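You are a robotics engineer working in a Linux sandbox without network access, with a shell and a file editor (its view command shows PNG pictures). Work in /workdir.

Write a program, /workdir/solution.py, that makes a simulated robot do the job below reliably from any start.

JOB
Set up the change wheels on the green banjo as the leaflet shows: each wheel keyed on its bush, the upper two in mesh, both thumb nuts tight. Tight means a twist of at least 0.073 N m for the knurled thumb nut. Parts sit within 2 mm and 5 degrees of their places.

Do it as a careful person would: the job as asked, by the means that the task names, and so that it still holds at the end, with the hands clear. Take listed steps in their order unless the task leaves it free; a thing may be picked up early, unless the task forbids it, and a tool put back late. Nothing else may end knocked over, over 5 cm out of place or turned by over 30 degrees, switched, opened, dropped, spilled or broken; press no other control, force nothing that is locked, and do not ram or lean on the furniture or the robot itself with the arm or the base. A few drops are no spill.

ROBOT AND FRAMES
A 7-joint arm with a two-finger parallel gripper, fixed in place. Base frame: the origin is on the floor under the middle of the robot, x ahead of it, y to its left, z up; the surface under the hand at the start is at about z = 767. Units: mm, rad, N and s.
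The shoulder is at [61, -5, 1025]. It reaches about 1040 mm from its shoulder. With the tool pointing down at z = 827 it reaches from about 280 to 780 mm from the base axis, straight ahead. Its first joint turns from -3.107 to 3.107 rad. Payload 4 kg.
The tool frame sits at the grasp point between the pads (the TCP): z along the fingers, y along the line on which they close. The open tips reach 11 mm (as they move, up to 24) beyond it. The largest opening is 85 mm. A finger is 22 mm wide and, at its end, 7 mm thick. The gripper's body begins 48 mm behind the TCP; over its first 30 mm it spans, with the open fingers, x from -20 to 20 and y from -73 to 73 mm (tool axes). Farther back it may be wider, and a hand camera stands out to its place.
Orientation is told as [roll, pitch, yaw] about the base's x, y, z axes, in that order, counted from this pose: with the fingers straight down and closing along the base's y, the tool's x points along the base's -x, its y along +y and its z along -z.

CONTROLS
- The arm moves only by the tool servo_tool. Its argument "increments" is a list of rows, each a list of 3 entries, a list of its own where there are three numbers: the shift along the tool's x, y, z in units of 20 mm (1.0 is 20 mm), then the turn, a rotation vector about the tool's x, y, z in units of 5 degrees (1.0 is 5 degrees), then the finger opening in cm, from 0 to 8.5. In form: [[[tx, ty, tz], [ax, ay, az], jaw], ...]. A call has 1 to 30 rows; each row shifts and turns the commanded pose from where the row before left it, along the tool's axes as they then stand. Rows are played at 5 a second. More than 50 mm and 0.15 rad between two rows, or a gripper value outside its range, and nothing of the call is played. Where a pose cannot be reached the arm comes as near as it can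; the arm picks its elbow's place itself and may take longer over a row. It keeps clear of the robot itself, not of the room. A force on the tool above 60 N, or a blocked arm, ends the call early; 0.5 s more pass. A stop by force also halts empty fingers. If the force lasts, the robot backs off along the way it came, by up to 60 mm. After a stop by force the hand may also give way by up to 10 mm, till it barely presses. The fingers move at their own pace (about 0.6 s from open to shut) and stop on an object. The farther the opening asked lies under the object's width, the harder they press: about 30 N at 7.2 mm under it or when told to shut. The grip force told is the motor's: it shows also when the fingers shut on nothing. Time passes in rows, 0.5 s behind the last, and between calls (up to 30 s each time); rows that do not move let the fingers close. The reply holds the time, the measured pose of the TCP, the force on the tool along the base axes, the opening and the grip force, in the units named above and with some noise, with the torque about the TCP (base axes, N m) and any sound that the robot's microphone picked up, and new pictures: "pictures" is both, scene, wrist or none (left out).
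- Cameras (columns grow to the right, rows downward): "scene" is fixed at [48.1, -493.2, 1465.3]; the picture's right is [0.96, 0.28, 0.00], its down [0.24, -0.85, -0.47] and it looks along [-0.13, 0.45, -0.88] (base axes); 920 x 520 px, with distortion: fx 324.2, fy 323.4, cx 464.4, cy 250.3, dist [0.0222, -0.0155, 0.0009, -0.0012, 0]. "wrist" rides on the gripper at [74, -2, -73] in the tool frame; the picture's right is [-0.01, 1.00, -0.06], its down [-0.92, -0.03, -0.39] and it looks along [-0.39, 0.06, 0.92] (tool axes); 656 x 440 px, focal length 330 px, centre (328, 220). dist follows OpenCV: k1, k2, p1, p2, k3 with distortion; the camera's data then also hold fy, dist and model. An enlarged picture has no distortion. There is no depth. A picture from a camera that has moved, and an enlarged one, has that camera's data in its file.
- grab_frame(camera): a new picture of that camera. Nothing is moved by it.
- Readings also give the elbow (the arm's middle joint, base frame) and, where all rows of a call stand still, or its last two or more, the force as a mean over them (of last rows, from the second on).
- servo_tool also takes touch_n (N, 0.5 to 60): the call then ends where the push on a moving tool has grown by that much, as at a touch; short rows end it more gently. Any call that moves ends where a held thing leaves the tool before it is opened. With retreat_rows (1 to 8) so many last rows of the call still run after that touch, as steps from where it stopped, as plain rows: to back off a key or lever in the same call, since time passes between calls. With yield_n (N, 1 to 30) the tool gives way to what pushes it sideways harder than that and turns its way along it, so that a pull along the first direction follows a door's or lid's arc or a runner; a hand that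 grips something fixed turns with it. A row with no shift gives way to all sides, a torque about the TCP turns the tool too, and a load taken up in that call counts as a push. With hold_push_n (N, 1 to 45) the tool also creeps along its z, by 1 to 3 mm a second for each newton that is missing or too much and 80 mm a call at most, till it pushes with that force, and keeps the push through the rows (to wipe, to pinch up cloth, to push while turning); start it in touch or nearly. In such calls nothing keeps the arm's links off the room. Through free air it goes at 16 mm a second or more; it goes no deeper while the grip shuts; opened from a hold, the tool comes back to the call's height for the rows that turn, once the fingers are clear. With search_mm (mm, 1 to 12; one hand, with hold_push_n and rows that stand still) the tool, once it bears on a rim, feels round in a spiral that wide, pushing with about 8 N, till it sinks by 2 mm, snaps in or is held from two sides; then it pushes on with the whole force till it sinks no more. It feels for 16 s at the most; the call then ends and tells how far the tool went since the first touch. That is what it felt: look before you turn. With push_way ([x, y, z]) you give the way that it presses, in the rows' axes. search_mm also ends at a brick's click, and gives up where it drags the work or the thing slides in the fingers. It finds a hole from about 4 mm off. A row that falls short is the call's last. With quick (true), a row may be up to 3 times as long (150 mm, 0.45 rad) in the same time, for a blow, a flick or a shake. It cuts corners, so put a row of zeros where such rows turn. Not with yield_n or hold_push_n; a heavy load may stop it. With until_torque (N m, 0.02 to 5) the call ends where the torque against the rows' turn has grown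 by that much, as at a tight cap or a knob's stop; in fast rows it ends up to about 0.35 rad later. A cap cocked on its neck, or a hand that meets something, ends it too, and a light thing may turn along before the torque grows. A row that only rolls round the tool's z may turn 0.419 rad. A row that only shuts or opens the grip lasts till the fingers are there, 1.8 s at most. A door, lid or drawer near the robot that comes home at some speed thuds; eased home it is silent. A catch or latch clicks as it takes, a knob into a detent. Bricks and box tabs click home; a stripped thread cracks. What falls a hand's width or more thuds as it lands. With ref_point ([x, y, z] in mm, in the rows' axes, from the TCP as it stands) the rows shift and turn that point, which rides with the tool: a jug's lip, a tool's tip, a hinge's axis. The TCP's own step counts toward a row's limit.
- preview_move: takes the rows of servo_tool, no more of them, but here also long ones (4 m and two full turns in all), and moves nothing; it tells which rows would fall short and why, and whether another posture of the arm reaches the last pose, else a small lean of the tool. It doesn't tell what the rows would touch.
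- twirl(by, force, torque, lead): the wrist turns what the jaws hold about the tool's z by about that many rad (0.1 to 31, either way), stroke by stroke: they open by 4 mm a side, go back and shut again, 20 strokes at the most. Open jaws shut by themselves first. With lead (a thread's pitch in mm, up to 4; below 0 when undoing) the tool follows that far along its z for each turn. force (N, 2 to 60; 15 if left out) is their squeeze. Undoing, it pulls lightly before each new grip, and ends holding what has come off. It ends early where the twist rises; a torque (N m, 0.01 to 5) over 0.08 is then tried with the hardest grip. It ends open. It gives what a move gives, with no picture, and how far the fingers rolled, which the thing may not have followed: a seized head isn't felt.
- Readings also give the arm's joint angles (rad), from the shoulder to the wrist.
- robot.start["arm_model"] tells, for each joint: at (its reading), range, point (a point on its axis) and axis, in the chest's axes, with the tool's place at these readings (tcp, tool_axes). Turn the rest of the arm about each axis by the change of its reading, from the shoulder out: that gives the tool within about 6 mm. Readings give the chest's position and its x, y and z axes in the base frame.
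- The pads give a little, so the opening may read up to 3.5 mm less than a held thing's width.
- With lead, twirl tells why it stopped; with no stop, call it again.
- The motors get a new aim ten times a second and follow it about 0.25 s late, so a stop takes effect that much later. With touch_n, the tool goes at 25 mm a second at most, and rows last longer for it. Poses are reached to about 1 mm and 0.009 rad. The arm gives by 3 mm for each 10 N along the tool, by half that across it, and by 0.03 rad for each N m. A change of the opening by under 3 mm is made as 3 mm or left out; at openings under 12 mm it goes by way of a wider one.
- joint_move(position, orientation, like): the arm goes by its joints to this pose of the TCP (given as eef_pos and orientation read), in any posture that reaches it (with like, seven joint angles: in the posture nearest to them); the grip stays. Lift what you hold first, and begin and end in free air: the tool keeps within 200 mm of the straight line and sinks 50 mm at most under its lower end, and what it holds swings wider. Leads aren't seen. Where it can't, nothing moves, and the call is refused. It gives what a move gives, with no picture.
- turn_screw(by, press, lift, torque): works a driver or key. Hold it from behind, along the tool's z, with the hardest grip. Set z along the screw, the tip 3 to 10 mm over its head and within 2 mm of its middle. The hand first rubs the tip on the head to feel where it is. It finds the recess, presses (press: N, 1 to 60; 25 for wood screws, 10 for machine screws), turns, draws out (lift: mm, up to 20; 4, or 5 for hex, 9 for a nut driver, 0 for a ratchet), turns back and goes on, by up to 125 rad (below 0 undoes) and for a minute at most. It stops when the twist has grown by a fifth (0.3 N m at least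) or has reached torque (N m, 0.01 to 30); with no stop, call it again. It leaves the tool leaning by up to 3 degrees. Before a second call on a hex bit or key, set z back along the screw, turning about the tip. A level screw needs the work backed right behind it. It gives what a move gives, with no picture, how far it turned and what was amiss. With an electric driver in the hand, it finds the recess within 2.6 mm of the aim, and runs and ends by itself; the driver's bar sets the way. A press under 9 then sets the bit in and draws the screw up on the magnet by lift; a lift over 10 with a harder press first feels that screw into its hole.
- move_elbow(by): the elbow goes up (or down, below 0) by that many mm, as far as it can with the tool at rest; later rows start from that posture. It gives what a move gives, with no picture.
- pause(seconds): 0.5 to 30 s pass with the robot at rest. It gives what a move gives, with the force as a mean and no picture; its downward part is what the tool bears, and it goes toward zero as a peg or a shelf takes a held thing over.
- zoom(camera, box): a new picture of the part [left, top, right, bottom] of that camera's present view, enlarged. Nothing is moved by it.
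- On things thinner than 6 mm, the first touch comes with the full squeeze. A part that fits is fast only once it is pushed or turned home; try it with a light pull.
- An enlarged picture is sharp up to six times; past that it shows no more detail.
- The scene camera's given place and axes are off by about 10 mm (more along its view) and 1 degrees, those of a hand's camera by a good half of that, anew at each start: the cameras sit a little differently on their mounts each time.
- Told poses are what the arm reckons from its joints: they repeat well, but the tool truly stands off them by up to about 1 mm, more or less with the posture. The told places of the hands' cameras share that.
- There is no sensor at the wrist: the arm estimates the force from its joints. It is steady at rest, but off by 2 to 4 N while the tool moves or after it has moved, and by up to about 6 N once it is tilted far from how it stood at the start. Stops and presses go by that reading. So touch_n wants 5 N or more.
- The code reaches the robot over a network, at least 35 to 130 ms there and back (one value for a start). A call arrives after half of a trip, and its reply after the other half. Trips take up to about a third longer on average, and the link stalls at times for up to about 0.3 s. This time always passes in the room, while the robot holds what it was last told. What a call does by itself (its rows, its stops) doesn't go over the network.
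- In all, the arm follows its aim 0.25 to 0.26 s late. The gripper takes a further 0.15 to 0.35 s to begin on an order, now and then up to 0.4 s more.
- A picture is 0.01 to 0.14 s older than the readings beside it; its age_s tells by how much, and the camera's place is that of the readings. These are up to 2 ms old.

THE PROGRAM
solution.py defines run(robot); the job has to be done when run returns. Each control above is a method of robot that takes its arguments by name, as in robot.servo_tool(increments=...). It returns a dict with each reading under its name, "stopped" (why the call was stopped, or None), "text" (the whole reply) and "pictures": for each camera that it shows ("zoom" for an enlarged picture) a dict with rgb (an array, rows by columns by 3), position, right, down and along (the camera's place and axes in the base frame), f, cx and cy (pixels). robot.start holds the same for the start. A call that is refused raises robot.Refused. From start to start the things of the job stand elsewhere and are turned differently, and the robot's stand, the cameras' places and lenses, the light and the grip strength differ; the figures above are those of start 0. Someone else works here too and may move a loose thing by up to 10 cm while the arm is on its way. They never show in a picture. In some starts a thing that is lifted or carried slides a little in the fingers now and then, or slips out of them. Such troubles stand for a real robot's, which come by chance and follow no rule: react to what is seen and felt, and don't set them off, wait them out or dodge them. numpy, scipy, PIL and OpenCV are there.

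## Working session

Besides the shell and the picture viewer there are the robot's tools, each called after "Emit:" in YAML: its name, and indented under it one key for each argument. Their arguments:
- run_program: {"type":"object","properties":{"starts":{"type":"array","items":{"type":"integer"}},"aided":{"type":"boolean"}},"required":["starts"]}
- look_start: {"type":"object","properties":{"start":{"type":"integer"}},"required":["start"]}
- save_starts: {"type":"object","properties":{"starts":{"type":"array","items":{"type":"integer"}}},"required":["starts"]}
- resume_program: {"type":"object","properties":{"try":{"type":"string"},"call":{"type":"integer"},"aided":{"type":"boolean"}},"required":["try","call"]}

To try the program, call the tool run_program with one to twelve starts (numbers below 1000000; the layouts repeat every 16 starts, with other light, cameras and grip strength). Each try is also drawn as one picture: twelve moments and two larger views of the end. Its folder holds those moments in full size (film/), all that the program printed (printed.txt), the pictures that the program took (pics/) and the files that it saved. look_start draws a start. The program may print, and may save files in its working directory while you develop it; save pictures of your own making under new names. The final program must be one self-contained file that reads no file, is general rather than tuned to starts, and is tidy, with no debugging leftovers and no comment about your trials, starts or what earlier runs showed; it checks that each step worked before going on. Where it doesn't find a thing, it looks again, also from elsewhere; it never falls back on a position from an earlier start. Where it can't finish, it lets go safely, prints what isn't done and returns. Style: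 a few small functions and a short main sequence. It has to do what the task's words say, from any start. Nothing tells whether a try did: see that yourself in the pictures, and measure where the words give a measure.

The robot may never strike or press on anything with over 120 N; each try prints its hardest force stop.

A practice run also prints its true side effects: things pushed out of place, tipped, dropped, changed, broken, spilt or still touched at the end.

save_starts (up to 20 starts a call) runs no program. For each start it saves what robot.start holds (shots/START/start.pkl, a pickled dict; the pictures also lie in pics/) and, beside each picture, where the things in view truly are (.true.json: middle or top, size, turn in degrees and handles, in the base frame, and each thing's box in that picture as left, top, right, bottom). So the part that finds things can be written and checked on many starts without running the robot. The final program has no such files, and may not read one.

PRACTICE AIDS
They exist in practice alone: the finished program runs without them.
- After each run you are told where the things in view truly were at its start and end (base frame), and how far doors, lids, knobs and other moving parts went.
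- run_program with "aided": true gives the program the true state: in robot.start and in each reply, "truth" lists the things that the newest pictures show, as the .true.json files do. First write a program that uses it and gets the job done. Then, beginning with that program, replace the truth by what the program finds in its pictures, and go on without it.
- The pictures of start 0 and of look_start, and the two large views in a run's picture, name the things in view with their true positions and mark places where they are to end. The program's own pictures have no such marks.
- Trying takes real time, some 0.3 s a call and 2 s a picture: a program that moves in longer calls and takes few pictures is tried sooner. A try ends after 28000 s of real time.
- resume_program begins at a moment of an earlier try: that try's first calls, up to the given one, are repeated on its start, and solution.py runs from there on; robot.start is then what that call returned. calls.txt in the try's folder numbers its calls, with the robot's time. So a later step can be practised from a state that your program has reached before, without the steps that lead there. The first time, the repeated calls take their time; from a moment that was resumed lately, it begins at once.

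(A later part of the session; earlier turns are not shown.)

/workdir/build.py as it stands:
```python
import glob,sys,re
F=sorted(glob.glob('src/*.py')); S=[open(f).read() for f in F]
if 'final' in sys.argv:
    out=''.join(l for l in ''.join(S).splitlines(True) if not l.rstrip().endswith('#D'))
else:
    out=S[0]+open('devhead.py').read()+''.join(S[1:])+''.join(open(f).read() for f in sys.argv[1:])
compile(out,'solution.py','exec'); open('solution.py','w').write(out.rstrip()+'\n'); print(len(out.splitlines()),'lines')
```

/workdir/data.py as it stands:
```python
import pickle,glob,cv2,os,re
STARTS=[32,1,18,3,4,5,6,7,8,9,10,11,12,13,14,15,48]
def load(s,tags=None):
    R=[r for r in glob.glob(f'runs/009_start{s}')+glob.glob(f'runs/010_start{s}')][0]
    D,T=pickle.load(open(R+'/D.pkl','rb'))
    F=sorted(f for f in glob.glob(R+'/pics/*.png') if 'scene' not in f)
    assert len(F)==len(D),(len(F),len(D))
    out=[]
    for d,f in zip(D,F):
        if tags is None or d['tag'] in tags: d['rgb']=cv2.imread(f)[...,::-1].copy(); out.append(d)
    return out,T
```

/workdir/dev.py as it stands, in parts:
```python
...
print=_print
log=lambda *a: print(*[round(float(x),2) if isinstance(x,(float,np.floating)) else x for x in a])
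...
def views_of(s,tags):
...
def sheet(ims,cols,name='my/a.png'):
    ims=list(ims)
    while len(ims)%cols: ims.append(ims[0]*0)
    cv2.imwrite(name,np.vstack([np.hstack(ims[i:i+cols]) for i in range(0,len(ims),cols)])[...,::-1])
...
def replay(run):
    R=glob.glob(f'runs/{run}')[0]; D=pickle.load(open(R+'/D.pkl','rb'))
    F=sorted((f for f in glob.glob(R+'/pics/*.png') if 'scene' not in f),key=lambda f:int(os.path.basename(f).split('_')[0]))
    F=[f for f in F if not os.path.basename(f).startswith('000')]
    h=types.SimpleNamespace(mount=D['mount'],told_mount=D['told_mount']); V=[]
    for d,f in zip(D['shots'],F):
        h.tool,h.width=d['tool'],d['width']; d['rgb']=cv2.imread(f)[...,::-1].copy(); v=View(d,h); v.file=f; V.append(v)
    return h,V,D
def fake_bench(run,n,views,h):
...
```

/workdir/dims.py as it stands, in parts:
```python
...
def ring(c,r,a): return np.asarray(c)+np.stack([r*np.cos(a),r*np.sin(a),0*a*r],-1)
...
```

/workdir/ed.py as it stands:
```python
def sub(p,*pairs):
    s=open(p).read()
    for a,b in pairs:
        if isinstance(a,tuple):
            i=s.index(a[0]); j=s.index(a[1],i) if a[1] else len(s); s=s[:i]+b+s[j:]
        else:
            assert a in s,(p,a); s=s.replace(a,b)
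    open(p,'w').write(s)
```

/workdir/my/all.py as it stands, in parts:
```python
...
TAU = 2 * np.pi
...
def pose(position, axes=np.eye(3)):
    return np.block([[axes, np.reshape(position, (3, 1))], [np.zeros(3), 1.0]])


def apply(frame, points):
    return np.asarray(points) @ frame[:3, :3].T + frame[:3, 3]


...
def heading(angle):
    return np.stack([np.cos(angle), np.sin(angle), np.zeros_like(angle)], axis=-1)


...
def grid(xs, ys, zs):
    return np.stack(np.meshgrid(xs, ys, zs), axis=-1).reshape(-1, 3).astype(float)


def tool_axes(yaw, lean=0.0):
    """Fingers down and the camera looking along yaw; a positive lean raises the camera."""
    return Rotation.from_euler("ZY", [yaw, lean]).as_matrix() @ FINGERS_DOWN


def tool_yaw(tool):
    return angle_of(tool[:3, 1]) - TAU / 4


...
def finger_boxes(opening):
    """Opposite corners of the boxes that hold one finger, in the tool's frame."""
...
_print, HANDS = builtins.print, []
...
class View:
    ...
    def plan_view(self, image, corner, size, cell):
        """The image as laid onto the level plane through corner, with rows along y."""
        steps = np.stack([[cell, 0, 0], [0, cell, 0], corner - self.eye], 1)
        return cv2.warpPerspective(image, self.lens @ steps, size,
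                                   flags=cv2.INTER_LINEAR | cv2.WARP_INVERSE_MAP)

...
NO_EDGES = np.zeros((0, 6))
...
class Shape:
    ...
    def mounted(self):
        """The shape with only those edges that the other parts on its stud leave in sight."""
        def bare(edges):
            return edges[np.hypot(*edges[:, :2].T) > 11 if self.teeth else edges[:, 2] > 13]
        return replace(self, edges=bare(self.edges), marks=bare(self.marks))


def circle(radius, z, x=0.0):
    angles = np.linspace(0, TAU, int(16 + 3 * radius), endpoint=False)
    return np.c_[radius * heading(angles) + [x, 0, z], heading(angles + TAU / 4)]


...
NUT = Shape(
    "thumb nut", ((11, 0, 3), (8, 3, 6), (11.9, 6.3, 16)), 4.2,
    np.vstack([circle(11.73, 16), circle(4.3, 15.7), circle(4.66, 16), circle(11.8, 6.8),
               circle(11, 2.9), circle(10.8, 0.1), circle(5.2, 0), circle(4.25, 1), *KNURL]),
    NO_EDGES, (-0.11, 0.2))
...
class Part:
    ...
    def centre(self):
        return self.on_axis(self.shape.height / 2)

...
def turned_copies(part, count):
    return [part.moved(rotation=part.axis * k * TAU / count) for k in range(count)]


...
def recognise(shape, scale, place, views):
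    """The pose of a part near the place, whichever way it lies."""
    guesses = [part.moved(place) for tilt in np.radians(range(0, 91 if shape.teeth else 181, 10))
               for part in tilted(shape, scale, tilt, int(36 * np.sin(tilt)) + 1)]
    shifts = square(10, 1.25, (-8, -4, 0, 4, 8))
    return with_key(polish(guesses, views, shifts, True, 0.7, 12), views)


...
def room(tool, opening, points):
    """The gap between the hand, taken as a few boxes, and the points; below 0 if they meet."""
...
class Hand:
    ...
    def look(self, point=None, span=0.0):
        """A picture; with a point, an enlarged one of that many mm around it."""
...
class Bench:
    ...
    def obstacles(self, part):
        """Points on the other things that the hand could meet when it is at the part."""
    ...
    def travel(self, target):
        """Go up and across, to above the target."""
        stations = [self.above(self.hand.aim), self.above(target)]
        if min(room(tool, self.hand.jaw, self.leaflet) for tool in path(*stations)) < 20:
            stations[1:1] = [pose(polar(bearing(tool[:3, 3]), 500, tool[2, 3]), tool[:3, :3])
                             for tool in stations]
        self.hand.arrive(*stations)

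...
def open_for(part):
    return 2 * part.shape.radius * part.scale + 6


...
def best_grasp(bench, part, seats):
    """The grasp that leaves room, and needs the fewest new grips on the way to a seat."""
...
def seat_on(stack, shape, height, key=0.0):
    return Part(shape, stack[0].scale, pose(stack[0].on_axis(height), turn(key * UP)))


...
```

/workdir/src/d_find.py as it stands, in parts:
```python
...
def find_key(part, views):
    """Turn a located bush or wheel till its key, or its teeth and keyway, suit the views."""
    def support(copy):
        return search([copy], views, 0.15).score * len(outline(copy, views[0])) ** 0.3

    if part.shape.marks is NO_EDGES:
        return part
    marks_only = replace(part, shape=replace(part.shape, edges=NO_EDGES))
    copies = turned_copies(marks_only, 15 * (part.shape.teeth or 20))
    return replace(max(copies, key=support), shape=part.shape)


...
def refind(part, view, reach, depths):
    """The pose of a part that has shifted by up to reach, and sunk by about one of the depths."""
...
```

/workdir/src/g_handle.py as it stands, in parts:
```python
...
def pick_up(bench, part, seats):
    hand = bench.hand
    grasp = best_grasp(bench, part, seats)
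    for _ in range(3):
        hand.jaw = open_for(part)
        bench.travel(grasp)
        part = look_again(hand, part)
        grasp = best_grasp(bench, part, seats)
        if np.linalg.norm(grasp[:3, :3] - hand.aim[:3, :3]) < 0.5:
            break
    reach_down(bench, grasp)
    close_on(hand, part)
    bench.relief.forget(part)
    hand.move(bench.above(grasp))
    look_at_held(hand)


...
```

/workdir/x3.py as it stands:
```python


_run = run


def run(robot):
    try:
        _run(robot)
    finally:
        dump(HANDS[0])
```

Emit:
run_program:
  starts: [5,0,13,2,9,32]
  aided: true

```text
start 5: the program crashed; ended at 522 s after 314 calls; force stops 0; side effects: none; picture: runs/026_start5/film.png
truly, at the start (base frame, mm): gear banjo middle [550.0, -100.0, 801.0], turned -6.0 degrees; keyed bush middle [666.0, -362.0, 797.0], turned -65.0 degrees; keyed bush middle [528.0, -390.0, 797.0], turned -127.0 degrees; thirty tooth wheel middle [653.0, 233.0, 790.0], turned -154.0 degrees; twenty-four tooth wheel middle [653.0, -185.0, 790.0], turned 135.0 degrees; twenty tooth wheel middle [682.0, 43.0, 790.0], turned -130.0 degrees; thirty-six tooth wheel middle [721.0, 178.0, 790.0], turned 159.0 degrees; knurled thumb nut middle [640.0, -415.0, 780.0], turned 64.0 degrees; knurled thumb nut middle [626.0, -382.0, 793.0], turned -82.0 degrees; twenty-seven tooth wheel middle [562.0, 92.0, 790.0], turned -86.0 degrees; change wheel board middle [617.0, 134.0, 781.0], turned -100.0 degrees; bush and nut board middle [580.0, -307.0, 782.0], turned -73.0 degrees
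truly, at the end (base frame, mm): gear banjo middle [550.0, -101.0, 801.0], turned -6.0 degrees; keyed bush middle [583.0, -104.0, 806.0], turned -35.0 degrees; keyed bush middle [535.0, -99.0, 806.0], turned -65.0 degrees; thirty tooth wheel middle [535.0, -99.0, 802.0], turned -64.0 degrees; twenty-four tooth wheel middle [535.0, -99.0, 813.0], turned -60.0 degrees; thirty-six tooth wheel middle [583.0, -104.0, 813.0], turned -34.0 degrees; knurled thumb nut middle [535.0, -99.0, 836.0], turned 85.0 degrees; knurled thumb nut middle [626.0, -383.0, 793.0], turned -83.0 degrees; twenty-seven tooth wheel middle [562.0, 92.0, 790.0], turned -86.0 degrees; bush and nut board middle [580.0, -308.0, 782.0], turned -73.0 degrees; thirty-three tooth wheel middle [649.0, -287.0, 790.0], turned -67.0 degrees; change wheel board middle [617.0, 134.0, 781.0], turned -100.0 degrees; change wheel train leaflet middle [857.0, -157.0, 906.0], turned -93.0 degrees
Traceback (most recent call last):
  File "solution.py", line 1435, in run
    _run(robot)
    ~~~~^^^^^^^
  File "solution.py", line 1423, in run
    while left and carry_out(bench, *left[0]):
                   ~~~~~~~~~^^^^^^^^^^^^^^^^^
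  File "solution.py", line 1412, in carry_out
    step(bench, *details)
    ~~~~^^^^^^^^^^^^^^^^^
  File "solution.py", line 1339, in fit
    return confirm(bench, stack, seat)
  File "solution.py", line 1314, in confirm
    stack.append(look_down_at(bench, seat, tool_axes(tool_yaw(bench.hand.aim))))
                 ~~~~~~~~~~~~^^^^^^^^^^^^^^^^^^^^^^^^^^^^^^^^^^^^^^^^^^^^^^^^^^
  File "solution.py", line 1232, in look_down_at
    seen = look_again(hand, part, 7, depths)
  File "solution.py", line 1115, in look_again
    seen = refind(part, view, reach, depths)
  File "solution.py", line 660, in refind
    return with_key(fit, [view])
  File "solution.py", line 651, in with_key
    return refine(find_key(part, views), views, np.sin(part.tilt) > 0.03, reaches=(0.4, 0.25))
                  ~~~~~~~~^^^^^^^^^^^^^
  File "solution.py", line 638, in find_key
    return replace(max(copies, key=support), shape=part.shape)
                   ~~~^^^^^^^^^^^^^^^^^^^^^
  File "solution.py", line 632, in support
    return search([copy], views, 0.15).score * len(outline(copy, views[0])) ** 0.3
           ~~~~~~^^^^^^^^^^^^^^^^^^^^^
  File "solution.py", line 492, in search
    return best_of(map(best_shift, guesses))
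  File "solution.py", line 484, in best_of
    return max(parts, key=lambda part: part.score)
  File "solution.py", line 490, in best_shift
    scores = agreement(part, views, shifts, slack, marks)
  File "solution.py", line 476, in agreement
    found = cv2.remap(field, x / depth, y / depth, cv2.INTER_LINEAR)
cv2.error: OpenCV(4.12.0) /io/opencv/modules/imgproc/src/imgwarp.cpp:1703: error: (-215:Assertion failed) !_map1.empty() in function 'remap'

start 0: the program crashed; ended at 517 s after 314 calls; force stops 0; side effects: none; picture: runs/026_start0/film.png
truly, at the start (base frame, mm): gear banjo middle [567.0, 85.0, 796.0], turned 26.0 degrees; keyed bush middle [703.0, -272.0, 779.0], turned -142.0 degrees; keyed bush middle [570.0, -135.0, 791.0], turned -37.0 degrees; thirty tooth wheel middle [500.0, 313.0, 784.0], turned 10.0 degrees; twenty-four tooth wheel middle [592.0, -85.0, 784.0], turned -163.0 degrees; twenty tooth wheel middle [705.0, 186.0, 784.0], turned 58.0 degrees; thirty-six tooth wheel middle [704.0, 324.0, 784.0], turned -30.0 degrees; knurled thumb nut middle [611.0, -203.0, 787.0], turned 1.0 degrees; knurled thumb nut middle [619.0, -305.0, 775.0], turned -48.0 degrees; bush and nut board middle [652.0, -156.0, 777.0], turned -76.0 degrees; thirty-three tooth wheel middle [721.0, -139.0, 784.0], turned -70.0 degrees; change wheel train leaflet middle [894.0, 34.0, 914.0], turned -87.0 degrees; twenty-seven tooth wheel middle [554.0, 223.0, 784.0], turned -72.0 degrees
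truly, at the end (base frame, mm): gear banjo middle [568.0, 84.0, 796.0], turned 26.0 degrees; keyed bush middle [597.0, 99.0, 801.0], turned -93.0 degrees; keyed bush middle [555.0, 78.0, 801.0], turned -3.0 degrees; thirty tooth wheel middle [555.0, 78.0, 797.0], turned -3.0 degrees; twenty-four tooth wheel middle [554.0, 77.0, 807.0], turned 3.0 degrees; thirty-six tooth wheel middle [597.0, 99.0, 807.0], turned -93.0 degrees; knurled thumb nut middle [555.0, 78.0, 829.0], turned -39.0 degrees; knurled thumb nut middle [619.0, -305.0, 775.0], turned -48.0 degrees; twenty-seven tooth wheel middle [554.0, 223.0, 784.0], turned -72.0 degrees; bush and nut board middle [652.0, -156.0, 777.0], turned -76.0 degrees; thirty-three tooth wheel middle [721.0, -139.0, 784.0], turned -70.0 degrees; change wheel board middle [597.0, 276.0, 776.0], turned -86.0 degrees; change wheel train leaflet middle [894.0, 34.0, 914.0], turned -87.0 degrees
Traceback (most recent call last):
  File "solution.py", line 1435, in run
    _run(robot)
    ~~~~^^^^^^^
  File "solution.py", line 1423, in run
    while left and carry_out(bench, *left[0]):
                   ~~~~~~~~~^^^^^^^^^^^^^^^^^
  File "solution.py", line 1412, in carry_out
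    step(bench, *details)
    ~~~~^^^^^^^^^^^^^^^^^
  File "solution.py", line 1339, in fit
    return confirm(bench, stack, seat)
  File "solution.py", line 1314, in confirm
    stack.append(look_down_at(bench, seat, tool_axes(tool_yaw(bench.hand.aim))))
                 ~~~~~~~~~~~~^^^^^^^^^^^^^^^^^^^^^^^^^^^^^^^^^^^^^^^^^^^^^^^^^^
  File "solution.py", line 1232, in look_down_at
    seen = look_again(hand, part, 7, depths)
  File "solution.py", line 1115, in look_again
    seen = refind(part, view, reach, depths)
  File "solution.py", line 660, in refind
    return with_key(fit, [view])
  File "solution.py", line 651, in with_key
    return refine(find_key(part, views), views, np.sin(part.tilt) > 0.03, reaches=(0.4, 0.25))
                  ~~~~~~~~^^^^^^^^^^^^^
  File "solution.py", line 638, in find_key
    return replace(max(copies, key=support), shape=part.shape)
                   ~~~^^^^^^^^^^^^^^^^^^^^^
  File "solution.py", line 632, in support
    return search([copy], views, 0.15).score * len(outline(copy, views[0])) ** 0.3
           ~~~~~~^^^^^^^^^^^^^^^^^^^^^
  File "solution.py", line 492, in search
    return best_of(map(best_shift, guesses))
  File "solution.py", line 484, in best_of
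    return max(parts, key=lambda part: part.score)
  File "solution.py", line 490, in best_shift
    scores = agreement(part, views, shifts, slack, marks)
  File "solution.py", line 476, in agreement
    found = cv2.remap(field, x / depth, y / depth, cv2.INTER_LINEAR)
cv2.error: OpenCV(4.12.0) /io/opencv/modules/imgproc/src/imgwarp.cpp:1703: error: (-215:Assertion failed) !_map1.empty() in function 'remap'

start 13: the program crashed; ended at 797 s after 480 calls; force stops 0; side effects: none; picture: runs/026_start13/film.png
truly, at the start (base frame, mm): gear banjo middle [328.0, -445.0, 677.0], turned -5.0 degrees; keyed bush middle [229.0, -623.0, 673.0], turned -33.0 degrees; keyed bush middle [174.0, -538.0, 673.0], turned 77.0 degrees; thirty tooth wheel middle [470.0, -172.0, 666.0], turned 94.0 degrees; twenty-four tooth wheel middle [279.0, -554.0, 666.0], turned -72.0 degrees; twenty tooth wheel middle [497.0, -334.0, 666.0], turned 73.0 degrees; thirty-six tooth wheel middle [601.0, -278.0, 666.0], turned -108.0 degrees; knurled thumb nut middle [204.0, -719.0, 658.0], turned 124.0 degrees; knurled thumb nut middle [146.0, -639.0, 669.0], turned 37.0 degrees; twenty-seven tooth wheel middle [445.0, -296.0, 666.0], turned -104.0 degrees; change wheel board middle [503.0, -277.0, 659.0], turned -118.0 degrees; change wheel train leaflet middle [523.0, -627.0, 776.0], turned -129.0 degrees; thirty-three tooth wheel middle [279.0, -632.0, 666.0], turned -113.0 degrees
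truly, at the end (base frame, mm): gear banjo middle [328.0, -447.0, 677.0], turned -5.0 degrees; keyed bush middle [356.0, -449.0, 681.0], turned -7.0 degrees; keyed bush middle [315.0, -446.0, 681.0], turned 54.0 degrees; thirty tooth wheel middle [315.0, -446.0, 677.0], turned 53.0 degrees; twenty-four tooth wheel middle [314.0, -446.0, 687.0], turned 49.0 degrees; thirty-six tooth wheel middle [356.0, -449.0, 687.0], turned -5.0 degrees; knurled thumb nut middle [204.0, -719.0, 658.0], turned 124.0 degrees; knurled thumb nut middle [315.0, -445.0, 707.0], turned 63.0 degrees; bush and nut board middle [224.0, -601.0, 659.0], turned -119.0 degrees; thirty-three tooth wheel middle [279.0, -632.0, 666.0], turned -113.0 degrees; change wheel train leaflet middle [523.0, -627.0, 776.0], turned -129.0 degrees; change wheel board middle [503.0, -277.0, 659.0], turned -118.0 degrees
Setback at 30 tooth wheel on stud A: stopped in row 4: the held thing left the tool; the commanded pose is now the measured one t 311.9 call 188
Setback at 36 tooth wheel on stud B, in mesh: stopped in row 4: the held thing left the tool; the commanded pose is now the measured one t 590.5 call 351
Traceback (most recent call last):
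  File "solution.py", line 1435, in run
    _run(robot)
    ~~~~^^^^^^^
  File "solution.py", line 1423, in run
    while left and carry_out(bench, *left[0]):
                   ~~~~~~~~~^^^^^^^^^^^^^^^^^
  File "solution.py", line 1412, in carry_out
    step(bench, *details)
    ~~~~^^^^^^^^^^^^^^^^^
  File "solution.py", line 1339, in fit
    return confirm(bench, stack, seat)
  File "solution.py", line 1314, in confirm
    stack.append(look_down_at(bench, seat, tool_axes(tool_yaw(bench.hand.aim))))
                 ~~~~~~~~~~~~^^^^^^^^^^^^^^^^^^^^^^^^^^^^^^^^^^^^^^^^^^^^^^^^^^
  File "solution.py", line 1232, in look_down_at
    seen = look_again(hand, part, 7, depths)
  File "solution.py", line 1115, in look_again
    seen = refind(part, view, reach, depths)
  File "solution.py", line 660, in refind
    return with_key(fit, [view])
  File "solution.py", line 651, in with_key
    return refine(find_key(part, views), views, np.sin(part.tilt) > 0.03, reaches=(0.4, 0.25))
                  ~~~~~~~~^^^^^^^^^^^^^
  File "solution.py", line 638, in find_key
    return replace(max(copies, key=support), shape=part.shape)
                   ~~~^^^^^^^^^^^^^^^^^^^^^
  File "solution.py", line 632, in support
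    return search([copy], views, 0.15).score * len(outline(copy, views[0])) ** 0.3
           ~~~~~~^^^^^^^^^^^^^^^^^^^^^
  File "solution.py", line 492, in search
    return best_of(map(best_shift, guesses))
  File "solution.py", line 484, in best_of
    return max(parts, key=lambda part: part.score)
  File "solution.py", line 490, in best_shift
    scores = agreement(part, views, shifts, slack, marks)
  File "solution.py", line 476, in agreement
    found = cv2.remap(field, x / depth, y / depth, cv2.INTER_LINEAR)
cv2.error: OpenCV(4.12.0) /io/opencv/modules/imgproc/src/imgwarp.cpp:1703: error: (-215:Assertion failed) !_map1.empty() in function 'remap'

start 2: the program crashed; ended at 577 s after 355 calls; force stops 0; side effects: none; picture: runs/026_start2/film.png
truly, at the start (base frame, mm): gear banjo middle [526.0, -356.0, 725.0], turned 134.0 degrees; keyed bush middle [375.0, -451.0, 721.0], turned -74.0 degrees; keyed bush middle [382.0, -524.0, 721.0], turned 45.0 degrees; thirty tooth wheel middle [639.0, -99.0, 714.0], turned 136.0 degrees; twenty-four tooth wheel middle [448.0, -437.0, 714.0], turned -151.0 degrees; twenty tooth wheel middle [702.0, -226.0, 714.0], turned 137.0 degrees; thirty-six tooth wheel middle [704.0, -95.0, 712.0], turned 54.0 degrees; knurled thumb nut middle [523.0, -477.0, 706.0], turned -69.0 degrees; knurled thumb nut middle [295.0, -563.0, 706.0], turned -66.0 degrees; bush and nut board middle [395.0, -516.0, 707.0], turned -149.0 degrees; thirty-three tooth wheel middle [428.0, -572.0, 714.0], turned -143.0 degrees
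truly, at the end (base frame, mm): gear banjo middle [526.0, -356.0, 725.0], turned 134.0 degrees; keyed bush middle [505.0, -335.0, 729.0], turned -47.0 degrees; keyed bush middle [535.0, -366.0, 729.0], turned 73.0 degrees; thirty tooth wheel middle [535.0, -366.0, 726.0], turned 72.0 degrees; twenty-four tooth wheel middle [535.0, -366.0, 735.0], turned 68.0 degrees; thirty-six tooth wheel middle [505.0, -335.0, 735.0], turned -46.0 degrees; knurled thumb nut middle [535.0, -366.0, 756.0], turned -56.0 degrees; knurled thumb nut middle [295.0, -563.0, 706.0], turned -66.0 degrees; twenty-seven tooth wheel middle [606.0, -206.0, 714.0], turned -111.0 degrees; bush and nut board middle [395.0, -516.0, 707.0], turned -149.0 degrees; change wheel board middle [668.0, -193.0, 707.0], turned -125.0 degrees; thirty-three tooth wheel middle [428.0, -572.0, 714.0], turned -143.0 degrees; change wheel train leaflet middle [776.0, -470.0, 826.0], turned -131.0 degrees
Setback at thumb nut on stud A: the fingers met something on their way down t 470.5 call 286
Traceback (most recent call last):
  File "solution.py", line 1435, in run
    _run(robot)
    ~~~~^^^^^^^
  File "solution.py", line 1423, in run
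    while left and carry_out(bench, *left[0]):
                   ~~~~~~~~~^^^^^^^^^^^^^^^^^
  File "solution.py", line 1412, in carry_out
    step(bench, *details)
    ~~~~^^^^^^^^^^^^^^^^^
  File "solution.py", line 1339, in fit
    return confirm(bench, stack, seat)
  File "solution.py", line 1314, in confirm
    stack.append(look_down_at(bench, seat, tool_axes(tool_yaw(bench.hand.aim))))
                 ~~~~~~~~~~~~^^^^^^^^^^^^^^^^^^^^^^^^^^^^^^^^^^^^^^^^^^^^^^^^^^
  File "solution.py", line 1232, in look_down_at
    seen = look_again(hand, part, 7, depths)
  File "solution.py", line 1115, in look_again
    seen = refind(part, view, reach, depths)
  File "solution.py", line 660, in refind
    return with_key(fit, [view])
  File "solution.py", line 651, in with_key
    return refine(find_key(part, views), views, np.sin(part.tilt) > 0.03, reaches=(0.4, 0.25))
                  ~~~~~~~~^^^^^^^^^^^^^
  File "solution.py", line 638, in find_key
    return replace(max(copies, key=support), shape=part.shape)
                   ~~~^^^^^^^^^^^^^^^^^^^^^
  File "solution.py", line 632, in support
    return search([copy], views, 0.15).score * len(outline(copy, views[0])) ** 0.3
           ~~~~~~^^^^^^^^^^^^^^^^^^^^^
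  File "solution.py", line 492, in search
    return best_of(map(best_shift, guesses))
  File "solution.py", line 484, in best_of
    return max(parts, key=lambda part: part.score)
  File "solution.py", line 490, in best_shift
    scores = agreement(part, views, shifts, slack, marks)
  File "solution.py", line 476, in agreement
    found = cv2.remap(field, x / depth, y / depth, cv2.INTER_LINEAR)
cv2.error: OpenCV(4.12.0) /io/opencv/modules/imgproc/src/imgwarp.cpp:1703: error: (-215:Assertion failed) !_map1.empty() in function 'remap'

start 9: the program crashed; ended at 656 s after 401 calls; force stops 0; side effects: none; picture: runs/026_start9/film.png
truly, at the start (base frame, mm): gear banjo middle [540.0, 70.0, 731.0], turned 10.0 degrees; keyed bush middle [508.0, -130.0, 727.0], turned -163.0 degrees; keyed bush middle [541.0, -265.0, 727.0], turned -72.0 degrees; thirty tooth wheel middle [592.0, 355.0, 716.0], turned -177.0 degrees; twenty-four tooth wheel middle [582.0, -124.0, 720.0], turned 47.0 degrees; twenty tooth wheel middle [524.0, 262.0, 720.0], turned 159.0 degrees; thirty-six tooth wheel middle [669.0, 324.0, 720.0], turned 166.0 degrees; knurled thumb nut middle [620.0, -281.0, 723.0], turned -51.0 degrees; knurled thumb nut middle [646.0, -108.0, 723.0], turned -54.0 degrees; bush and nut board middle [610.0, -201.0, 713.0], turned -84.0 degrees
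truly, at the end (base frame, mm): gear banjo middle [540.0, 71.0, 731.0], turned 10.0 degrees; keyed bush middle [570.0, 76.0, 736.0], turned 8.0 degrees; keyed bush middle [527.0, 68.0, 736.0], turned -28.0 degrees; thirty tooth wheel middle [527.0, 68.0, 732.0], turned -26.0 degrees; twenty-four tooth wheel middle [527.0, 68.0, 742.0], turned -26.0 degrees; thirty-six tooth wheel middle [571.0, 76.0, 742.0], turned 9.0 degrees; knurled thumb nut middle [620.0, -281.0, 723.0], turned -51.0 degrees; knurled thumb nut middle [527.0, 68.0, 763.0], turned 1.0 degrees; twenty-seven tooth wheel middle [564.0, 199.0, 720.0], turned -78.0 degrees; change wheel board middle [609.0, 245.0, 713.0], turned -92.0 degrees; bush and nut board middle [610.0, -201.0, 713.0], turned -84.0 degrees; thirty-three tooth wheel middle [676.0, -194.0, 720.0], turned -78.0 degrees; change wheel train leaflet middle [868.0, -15.0, 839.0], turned -89.0 degrees
Setback at bush on stud A: stopped in row 7: the held thing left the tool; the commanded pose is now the measured one t 191.2 call 135
Traceback (most recent call last):
  File "solution.py", line 1435, in run
    _run(robot)
    ~~~~^^^^^^^
  File "solution.py", line 1423, in run
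    while left and carry_out(bench, *left[0]):
                   ~~~~~~~~~^^^^^^^^^^^^^^^^^
  File "solution.py", line 1412, in carry_out
    step(bench, *details)
    ~~~~^^^^^^^^^^^^^^^^^
  File "solution.py", line 1339, in fit
    return confirm(bench, stack, seat)
  File "solution.py", line 1314, in confirm
    stack.append(look_down_at(bench, seat, tool_axes(tool_yaw(bench.hand.aim))))
                 ~~~~~~~~~~~~^^^^^^^^^^^^^^^^^^^^^^^^^^^^^^^^^^^^^^^^^^^^^^^^^^
  File "solution.py", line 1232, in look_down_at
    seen = look_again(hand, part, 7, depths)
  File "solution.py", line 1115, in look_again
    seen = refind(part, view, reach, depths)
  File "solution.py", line 660, in refind
    return with_key(fit, [view])
  File "solution.py", line 651, in with_key
    return refine(find_key(part, views), views, np.sin(part.tilt) > 0.03, reaches=(0.4, 0.25))
                  ~~~~~~~~^^^^^^^^^^^^^
  File "solution.py", line 638, in find_key
    return replace(max(copies, key=support), shape=part.shape)
                   ~~~^^^^^^^^^^^^^^^^^^^^^
  File "solution.py", line 632, in support
    return search([copy], views, 0.15).score * len(outline(copy, views[0])) ** 0.3
           ~~~~~~^^^^^^^^^^^^^^^^^^^^^
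  File "solution.py", line 492, in search
    return best_of(map(best_shift, guesses))
  File "solution.py", line 484, in best_of
    return max(parts, key=lambda part: part.score)
  File "solution.py", line 490, in best_shift
    scores = agreement(part, views, shifts, slack, marks)
  File "solution.py", line 476, in agreement
    found = cv2.remap(field, x / depth, y / depth, cv2.INTER_LINEAR)
cv2.error: OpenCV(4.12.0) /io/opencv/modules/imgproc/src/imgwarp.cpp:1703: error: (-215:Assertion failed) !_map1.empty() in function 'remap'

start 32: the program crashed; ended at 499 s after 307 calls; force stops 0; side effects: none; picture: runs/026_start32/film.png
truly, at the start (base frame, mm): gear banjo middle [567.0, 85.0, 796.0], turned 26.0 degrees; keyed bush middle [703.0, -272.0, 779.0], turned -142.0 degrees; keyed bush middle [570.0, -135.0, 791.0], turned -37.0 degrees; thirty tooth wheel middle [500.0, 313.0, 784.0], turned 10.0 degrees; twenty-four tooth wheel middle [592.0, -85.0, 784.0], turned -163.0 degrees; twenty tooth wheel middle [705.0, 186.0, 784.0], turned 58.0 degrees; thirty-six tooth wheel middle [704.0, 324.0, 784.0], turned -30.0 degrees; knurled thumb nut middle [611.0, -203.0, 787.0], turned 1.0 degrees; knurled thumb nut middle [615.0, -285.0, 779.0], turned 12.0 degrees; bush and nut board middle [652.0, -156.0, 777.0], turned -76.0 degrees; thirty-three tooth wheel middle [721.0, -139.0, 784.0], turned -70.0 degrees; twenty-seven tooth wheel middle [554.0, 223.0, 784.0], turned -72.0 degrees
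truly, at the end (base frame, mm): gear banjo middle [568.0, 84.0, 796.0], turned 26.0 degrees; keyed bush middle [597.0, 99.0, 801.0], turned -93.0 degrees; thirty tooth wheel middle [555.0, 78.0, 797.0], turned -5.0 degrees; twenty-four tooth wheel middle [555.0, 78.0, 807.0], turned -12.0 degrees; thirty-six tooth wheel middle [597.0, 99.0, 807.0], turned -93.0 degrees; knurled thumb nut middle [555.0, 78.0, 829.0], turned -28.0 degrees; knurled thumb nut middle [615.0, -285.0, 779.0], turned 12.0 degrees; twenty-seven tooth wheel middle [554.0, 223.0, 784.0], turned -72.0 degrees; bush and nut board middle [652.0, -156.0, 777.0], turned -76.0 degrees; change wheel board middle [597.0, 276.0, 776.0], turned -86.0 degrees; thirty-three tooth wheel middle [721.0, -139.0, 784.0], turned -70.0 degrees; change wheel train leaflet middle [894.0, 34.0, 914.0], turned -87.0 degrees
Traceback (most recent call last):
  File "solution.py", line 1435, in run
    _run(robot)
    ~~~~^^^^^^^
  File "solution.py", line 1423, in run
    while left and carry_out(bench, *left[0]):
                   ~~~~~~~~~^^^^^^^^^^^^^^^^^
  File "solution.py", line 1412, in carry_out
    step(bench, *details)
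    ~~~~^^^^^^^^^^^^^^^^^
  File "solution.py", line 1339, in fit
    return confirm(bench, stack, seat)
  File "solution.py", line 1314, in confirm
    stack.append(look_down_at(bench, seat, tool_axes(tool_yaw(bench.hand.aim))))
                 ~~~~~~~~~~~~^^^^^^^^^^^^^^^^^^^^^^^^^^^^^^^^^^^^^^^^^^^^^^^^^^
  File "solution.py", line 1232, in look_down_at
    seen = look_again(hand, part, 7, depths)
  File "solution.py", line 1115, in look_again
    seen = refind(part, view, reach, depths)
  File "solution.py", line 660, in refind
    return with_key(fit, [view])
  File "solution.py", line 651, in with_key
    return refine(find_key(part, views), views, np.sin(part.tilt) > 0.03, reaches=(0.4, 0.25))
                  ~~~~~~~~^^^^^^^^^^^^^
  File "solution.py", line 638, in find_key
    return replace(max(copies, key=support), shape=part.shape)
                   ~~~^^^^^^^^^^^^^^^^^^^^^
  File "solution.py", line 632, in support
    return search([copy], views, 0.15).score * len(outline(copy, views[0])) ** 0.3
           ~~~~~~^^^^^^^^^^^^^^^^^^^^^
  File "solution.py", line 492, in search
    return best_of(map(best_shift, guesses))
  File "solution.py", line 484, in best_of
    return max(parts, key=lambda part: part.score)
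  File "solution.py", line 490, in best_shift
    scores = agreement(part, views, shifts, slack, marks)
  File "solution.py", line 476, in agreement
    found = cv2.remap(field, x / depth, y / depth, cv2.INTER_LINEAR)
cv2.error: OpenCV(4.12.0) /io/opencv/modules/imgproc/src/imgwarp.cpp:1703: error: (-215:Assertion failed) !_map1.empty() in function 'remap'
```

```bash
cd /workdir && cat > e1.py <<'EOF'
from ed import sub
sub('src/d_find.py',("if part.shape.marks is NO_EDGES:","if not len(part.shape.marks):"))
sub('x3.py',("    finally:","""    except Exception:
        import traceback
        log(traceback.format_exc()); _print("CRASH", traceback.format_exc()[-250:])
    finally:"""))
EOF
python e1.py; python build.py x3.py; sed -n '/===== thumb nut on stud A/,$p' runs/026_start2/log.txt | cut -c1-230; sed -n '/===== thumb nut on stud A/,$p' runs/026_start5/log.txt | cut -c1-230|head -5; grep -h "search\|slide" runs/026_*/log.txt | awk '{print $2}' | sort | uniq -c; cat > t15.py <<'EOF'
from dev import *
import time
for s in (0,2,5,9,13,32):
    h,V,D=replay(f'026_start{s}'); n=sorted(int(f.split('state')[1][:-4]) for f in glob.glob(f'runs/026_start{s}/state*'))[-1]
    b=fake_bench(f'026_start{s}',n,V[:1],h)
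    for sh in (NUT.mounted(),NUT):
        p=seat_on(b.stacks[0],sh,32); q=refind(p,V[-1],7,(0,)); print(q.centre-p.centre,'%.2f'%q.score,end=' ')
    print()
EOF
python t15.py
```

```text
1440 lines
100: ===== thumb nut on stud A 447.4 55.75 call 277
102: examine thumb nut [ 294.82 -563.34  706.49] [ 0.1  -0.46 -0.51] tilt 1.69 score 0.65
102: grasp thumb nut spin 4.71 lean [-0.01  0.03] at [ 4.    0.   22.01] room -0.45 cost 12.03
103:   again thum [0.28 0.2  0.46] key -1.21 score 0.65
103: grasp thumb nut spin 4.68 lean [-0.01  0.03] at [-0.    0.   22.01] room -0.8 cost 12.11
103: ##### Setback at thumb nut on stud A: the fingers met something on their way down t 470.5 call 286
127: examine thumb nut [ 522.61 -477.81  706.49] [ 0.13  0.68 -0.27] tilt 0.75 score 0.63
127: grasp thumb nut spin 3.02 lean [-0.01  0.01] at [ 4.    0.   22.01] room 1.26 cost 6.05
128:   again thum [ 0.63 -0.97  0.89] key 1.05 score 0.69
128: grasp thumb nut spin 3.04 lean [-0.01  0.01] at [-0.    0.   22.01] room 1.84 cost 3.62
129:   held [ 0.34 -0.39 21.5 ] [ 0.18 -1.15  0.61] tilt [-0.45  0.56] key -0.05 score 0.79 w 22.7
130:   again 24 t [ 0.04 -0.02  1.02] key -89.9 score 0.8
131:   held [ 0.36 -0.39 21.47] [ 0.02  0.   -0.03] tilt [-0.47  0.53] key -0.06 score 0.79 w 22.7
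131:   over [ 0.34 -0.03 -0.33] [-0.27  0.07 -0.04]
131: slide [0.44 0.07 0.4 ] [-2.7, 1.3, 6.0]
104: ===== thumb nut on stud A 482.6 58.05 call 293
106: examine thumb nut [ 639.73 -415.71  780.61] [ 0.58  0.48 -0.57] tilt 1.4 score 0.65
106: grasp thumb nut spin 3.1 lean [ 0.06 -0.  ] at [-0.32  0.01 25.67] room -1.0 cost 14.57
107:   again thum [ 0.2  -0.48  1.95] key -0.5 score 0.67
107: grasp thumb nut spin 3.09 lean [ 0.06 -0.02] at [-0.1   0.   22.17] room -1.1 cost 12.85
      1 search
     42 slide
[ 0.5  -0.09  0.8 ] 0.70 [ 0.5  -0.11  0.78] 0.66 
[-0.62 -0.1   0.6 ] 0.85 [-0.64 -0.09  0.53] 0.73 
[-1.31 -0.73  1.06] 0.84 [-1.32 -0.72  1.05] 0.73 
[ 0.07 -0.28  0.34] 0.83 [ 0.06 -0.27  0.41] 0.77 
[ 0.19 -0.09  1.02] 0.79 [ 0.2  -0.09  1.06] 0.69 
[-0.06  0.73  0.48] 0.80 [-0.06  0.75  0.52] 0.71 
```

```bash
cd /workdir && cat >> dev.py <<'EOF'
def states(run): return sorted(int(f.split('state')[1][:-4]) for f in glob.glob(f'runs/{run}/state*'))
def first_sweep(V):
    z=[i for i,v in enumerate(V) if 'zoom' in v.file][0]; return V[z-32:z]
def obst_im(b,p,tool=None,k=4):
    im=np.zeros((440,440,3),np.uint8); O=b.obstacles(p); px=lambda q:(220+k*(q-p.centre)[...,:2]*[1,-1]).astype(int)
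    for o in O: cv2.circle(im,tuple(map(int,px(o))),3,cv2.applyColorMap(np.uint8([[min(255,(o[2]-b.table)*8)]]),cv2.COLORMAP_TURBO)[0,0,::-1].tolist(),-1)
    cv2.circle(im,(220,220),int(k*p.shape.radius*p.scale),(255,255,255),1)
    if tool is not None:
        for sd in (1,-1): cv2.polylines(im,[cv2.convexHull(px(apply(tool,grid(*finger_boxes(open_for(p))[0].T)*[1,sd,1])).astype(np.int32))],True,(255,0,255),1)
    return im
EOF
cat > t15.py <<'EOF'
from dev import *
ims=[]
for s,i,c in ((2,101,[294.8,-563.3,706.5]),(5,105,[639.7,-415.7,780.6])):
    run=f'026_start{s}'; h,V,D=replay(run); b=fake_bench(run,states(run)[-1],first_sweep(V),h)
    p=recognise(NUT,b.scale,np.array(c),V[i:i+2]); g=best_grasp(b,p,turned_copies(seat_on(b.stacks[0],NUT,32),12))
    top=V[i+2].plan_view(V[i+2].rgb,np.r_[p.centre[:2]-55,b.table+12],(440,440),.25)[::-1]
    v=b.relief.views_of(p.centre)[0]; top2=v.plan_view(v.rgb,np.r_[p.centre[:2]-55,b.table+12],(440,440),.25)[::-1]
    ims+=[obst_im(b,p,g),top,top2]
sheet(ims,3)
EOF
python t15.py
```

```text
grasp thumb nut spin 1.56 lean [ 0.01 -0.03] at [-4.   -0.   22.01] room -0.45 cost 12.04
grasp thumb nut spin 3.1 lean [ 0.06 -0.  ] at [-0.32  0.01 25.67] room -1.05 cost 14.63
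```

View /workdir/my/a.png

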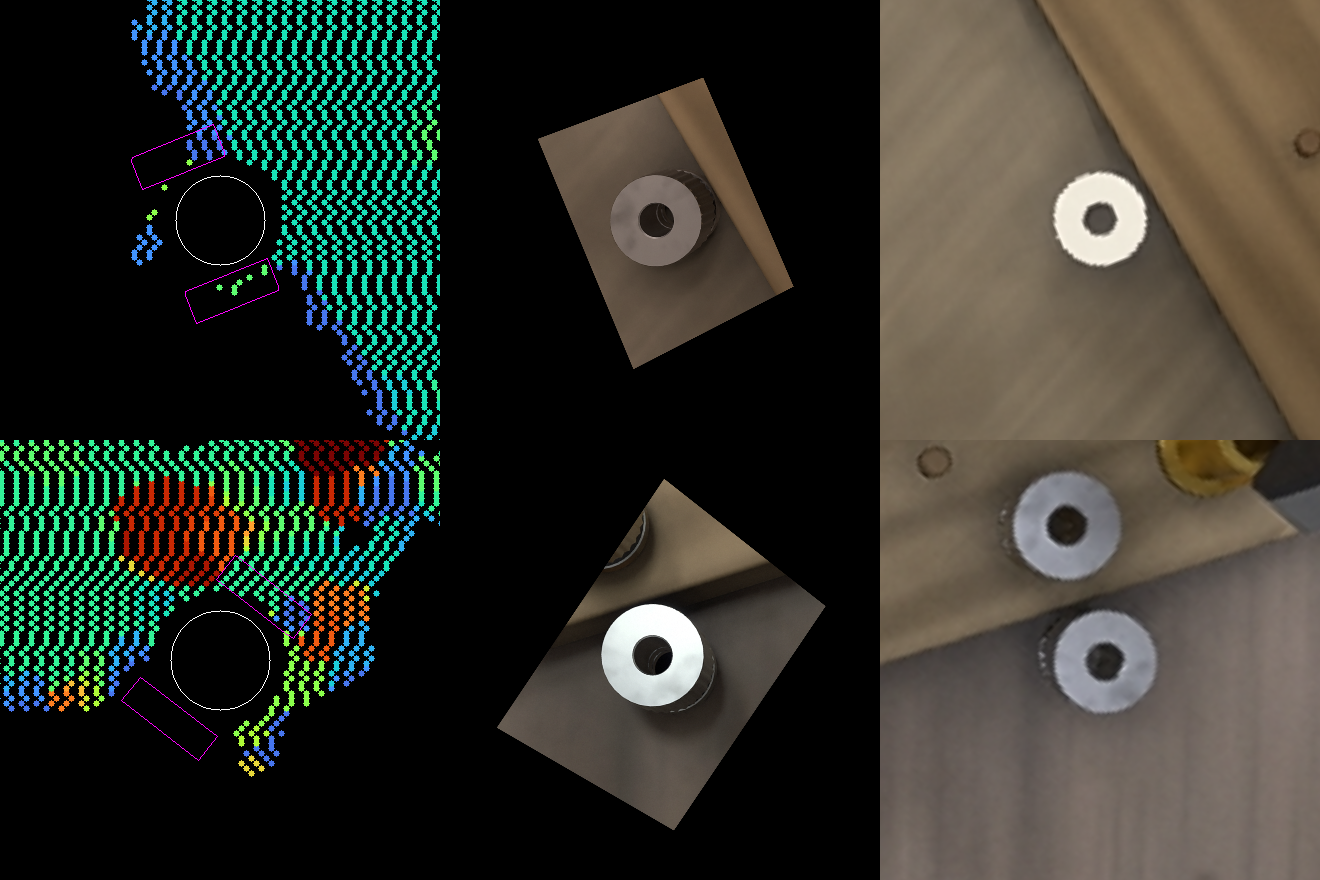

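```bash
cd /workdir && cat > e1.py <<'EOF'
from ed import sub
sub('src/g_handle.py',("""    grasp = best_grasp(bench, part, seats)
    for _ in range(3):""","""    grasp = best_grasp(bench, part, seats)
    if room(grasp, open_for(part), bench.obstacles(part)) < 3: ring(bench, part)  #D
    for _ in range(3):"""))
open('devhead.py','a').write('''def ring(bench, part):
    hand = bench.hand; hand.jaw = 85; axes = tool_axes(tool_yaw(hand.aim)); log("ring", part.shape.name, part.centre)
    for k in range(6):
        bench.travel(pose(part.centre + 25 * heading(tool_yaw(axes)) + 55 * heading(k * TAU / 6), axes))
        hand.look(); hand.look(part.centre, 130)


''')
EOF
python e1.py; python build.py x3.py
```

```text
1448 lines
```

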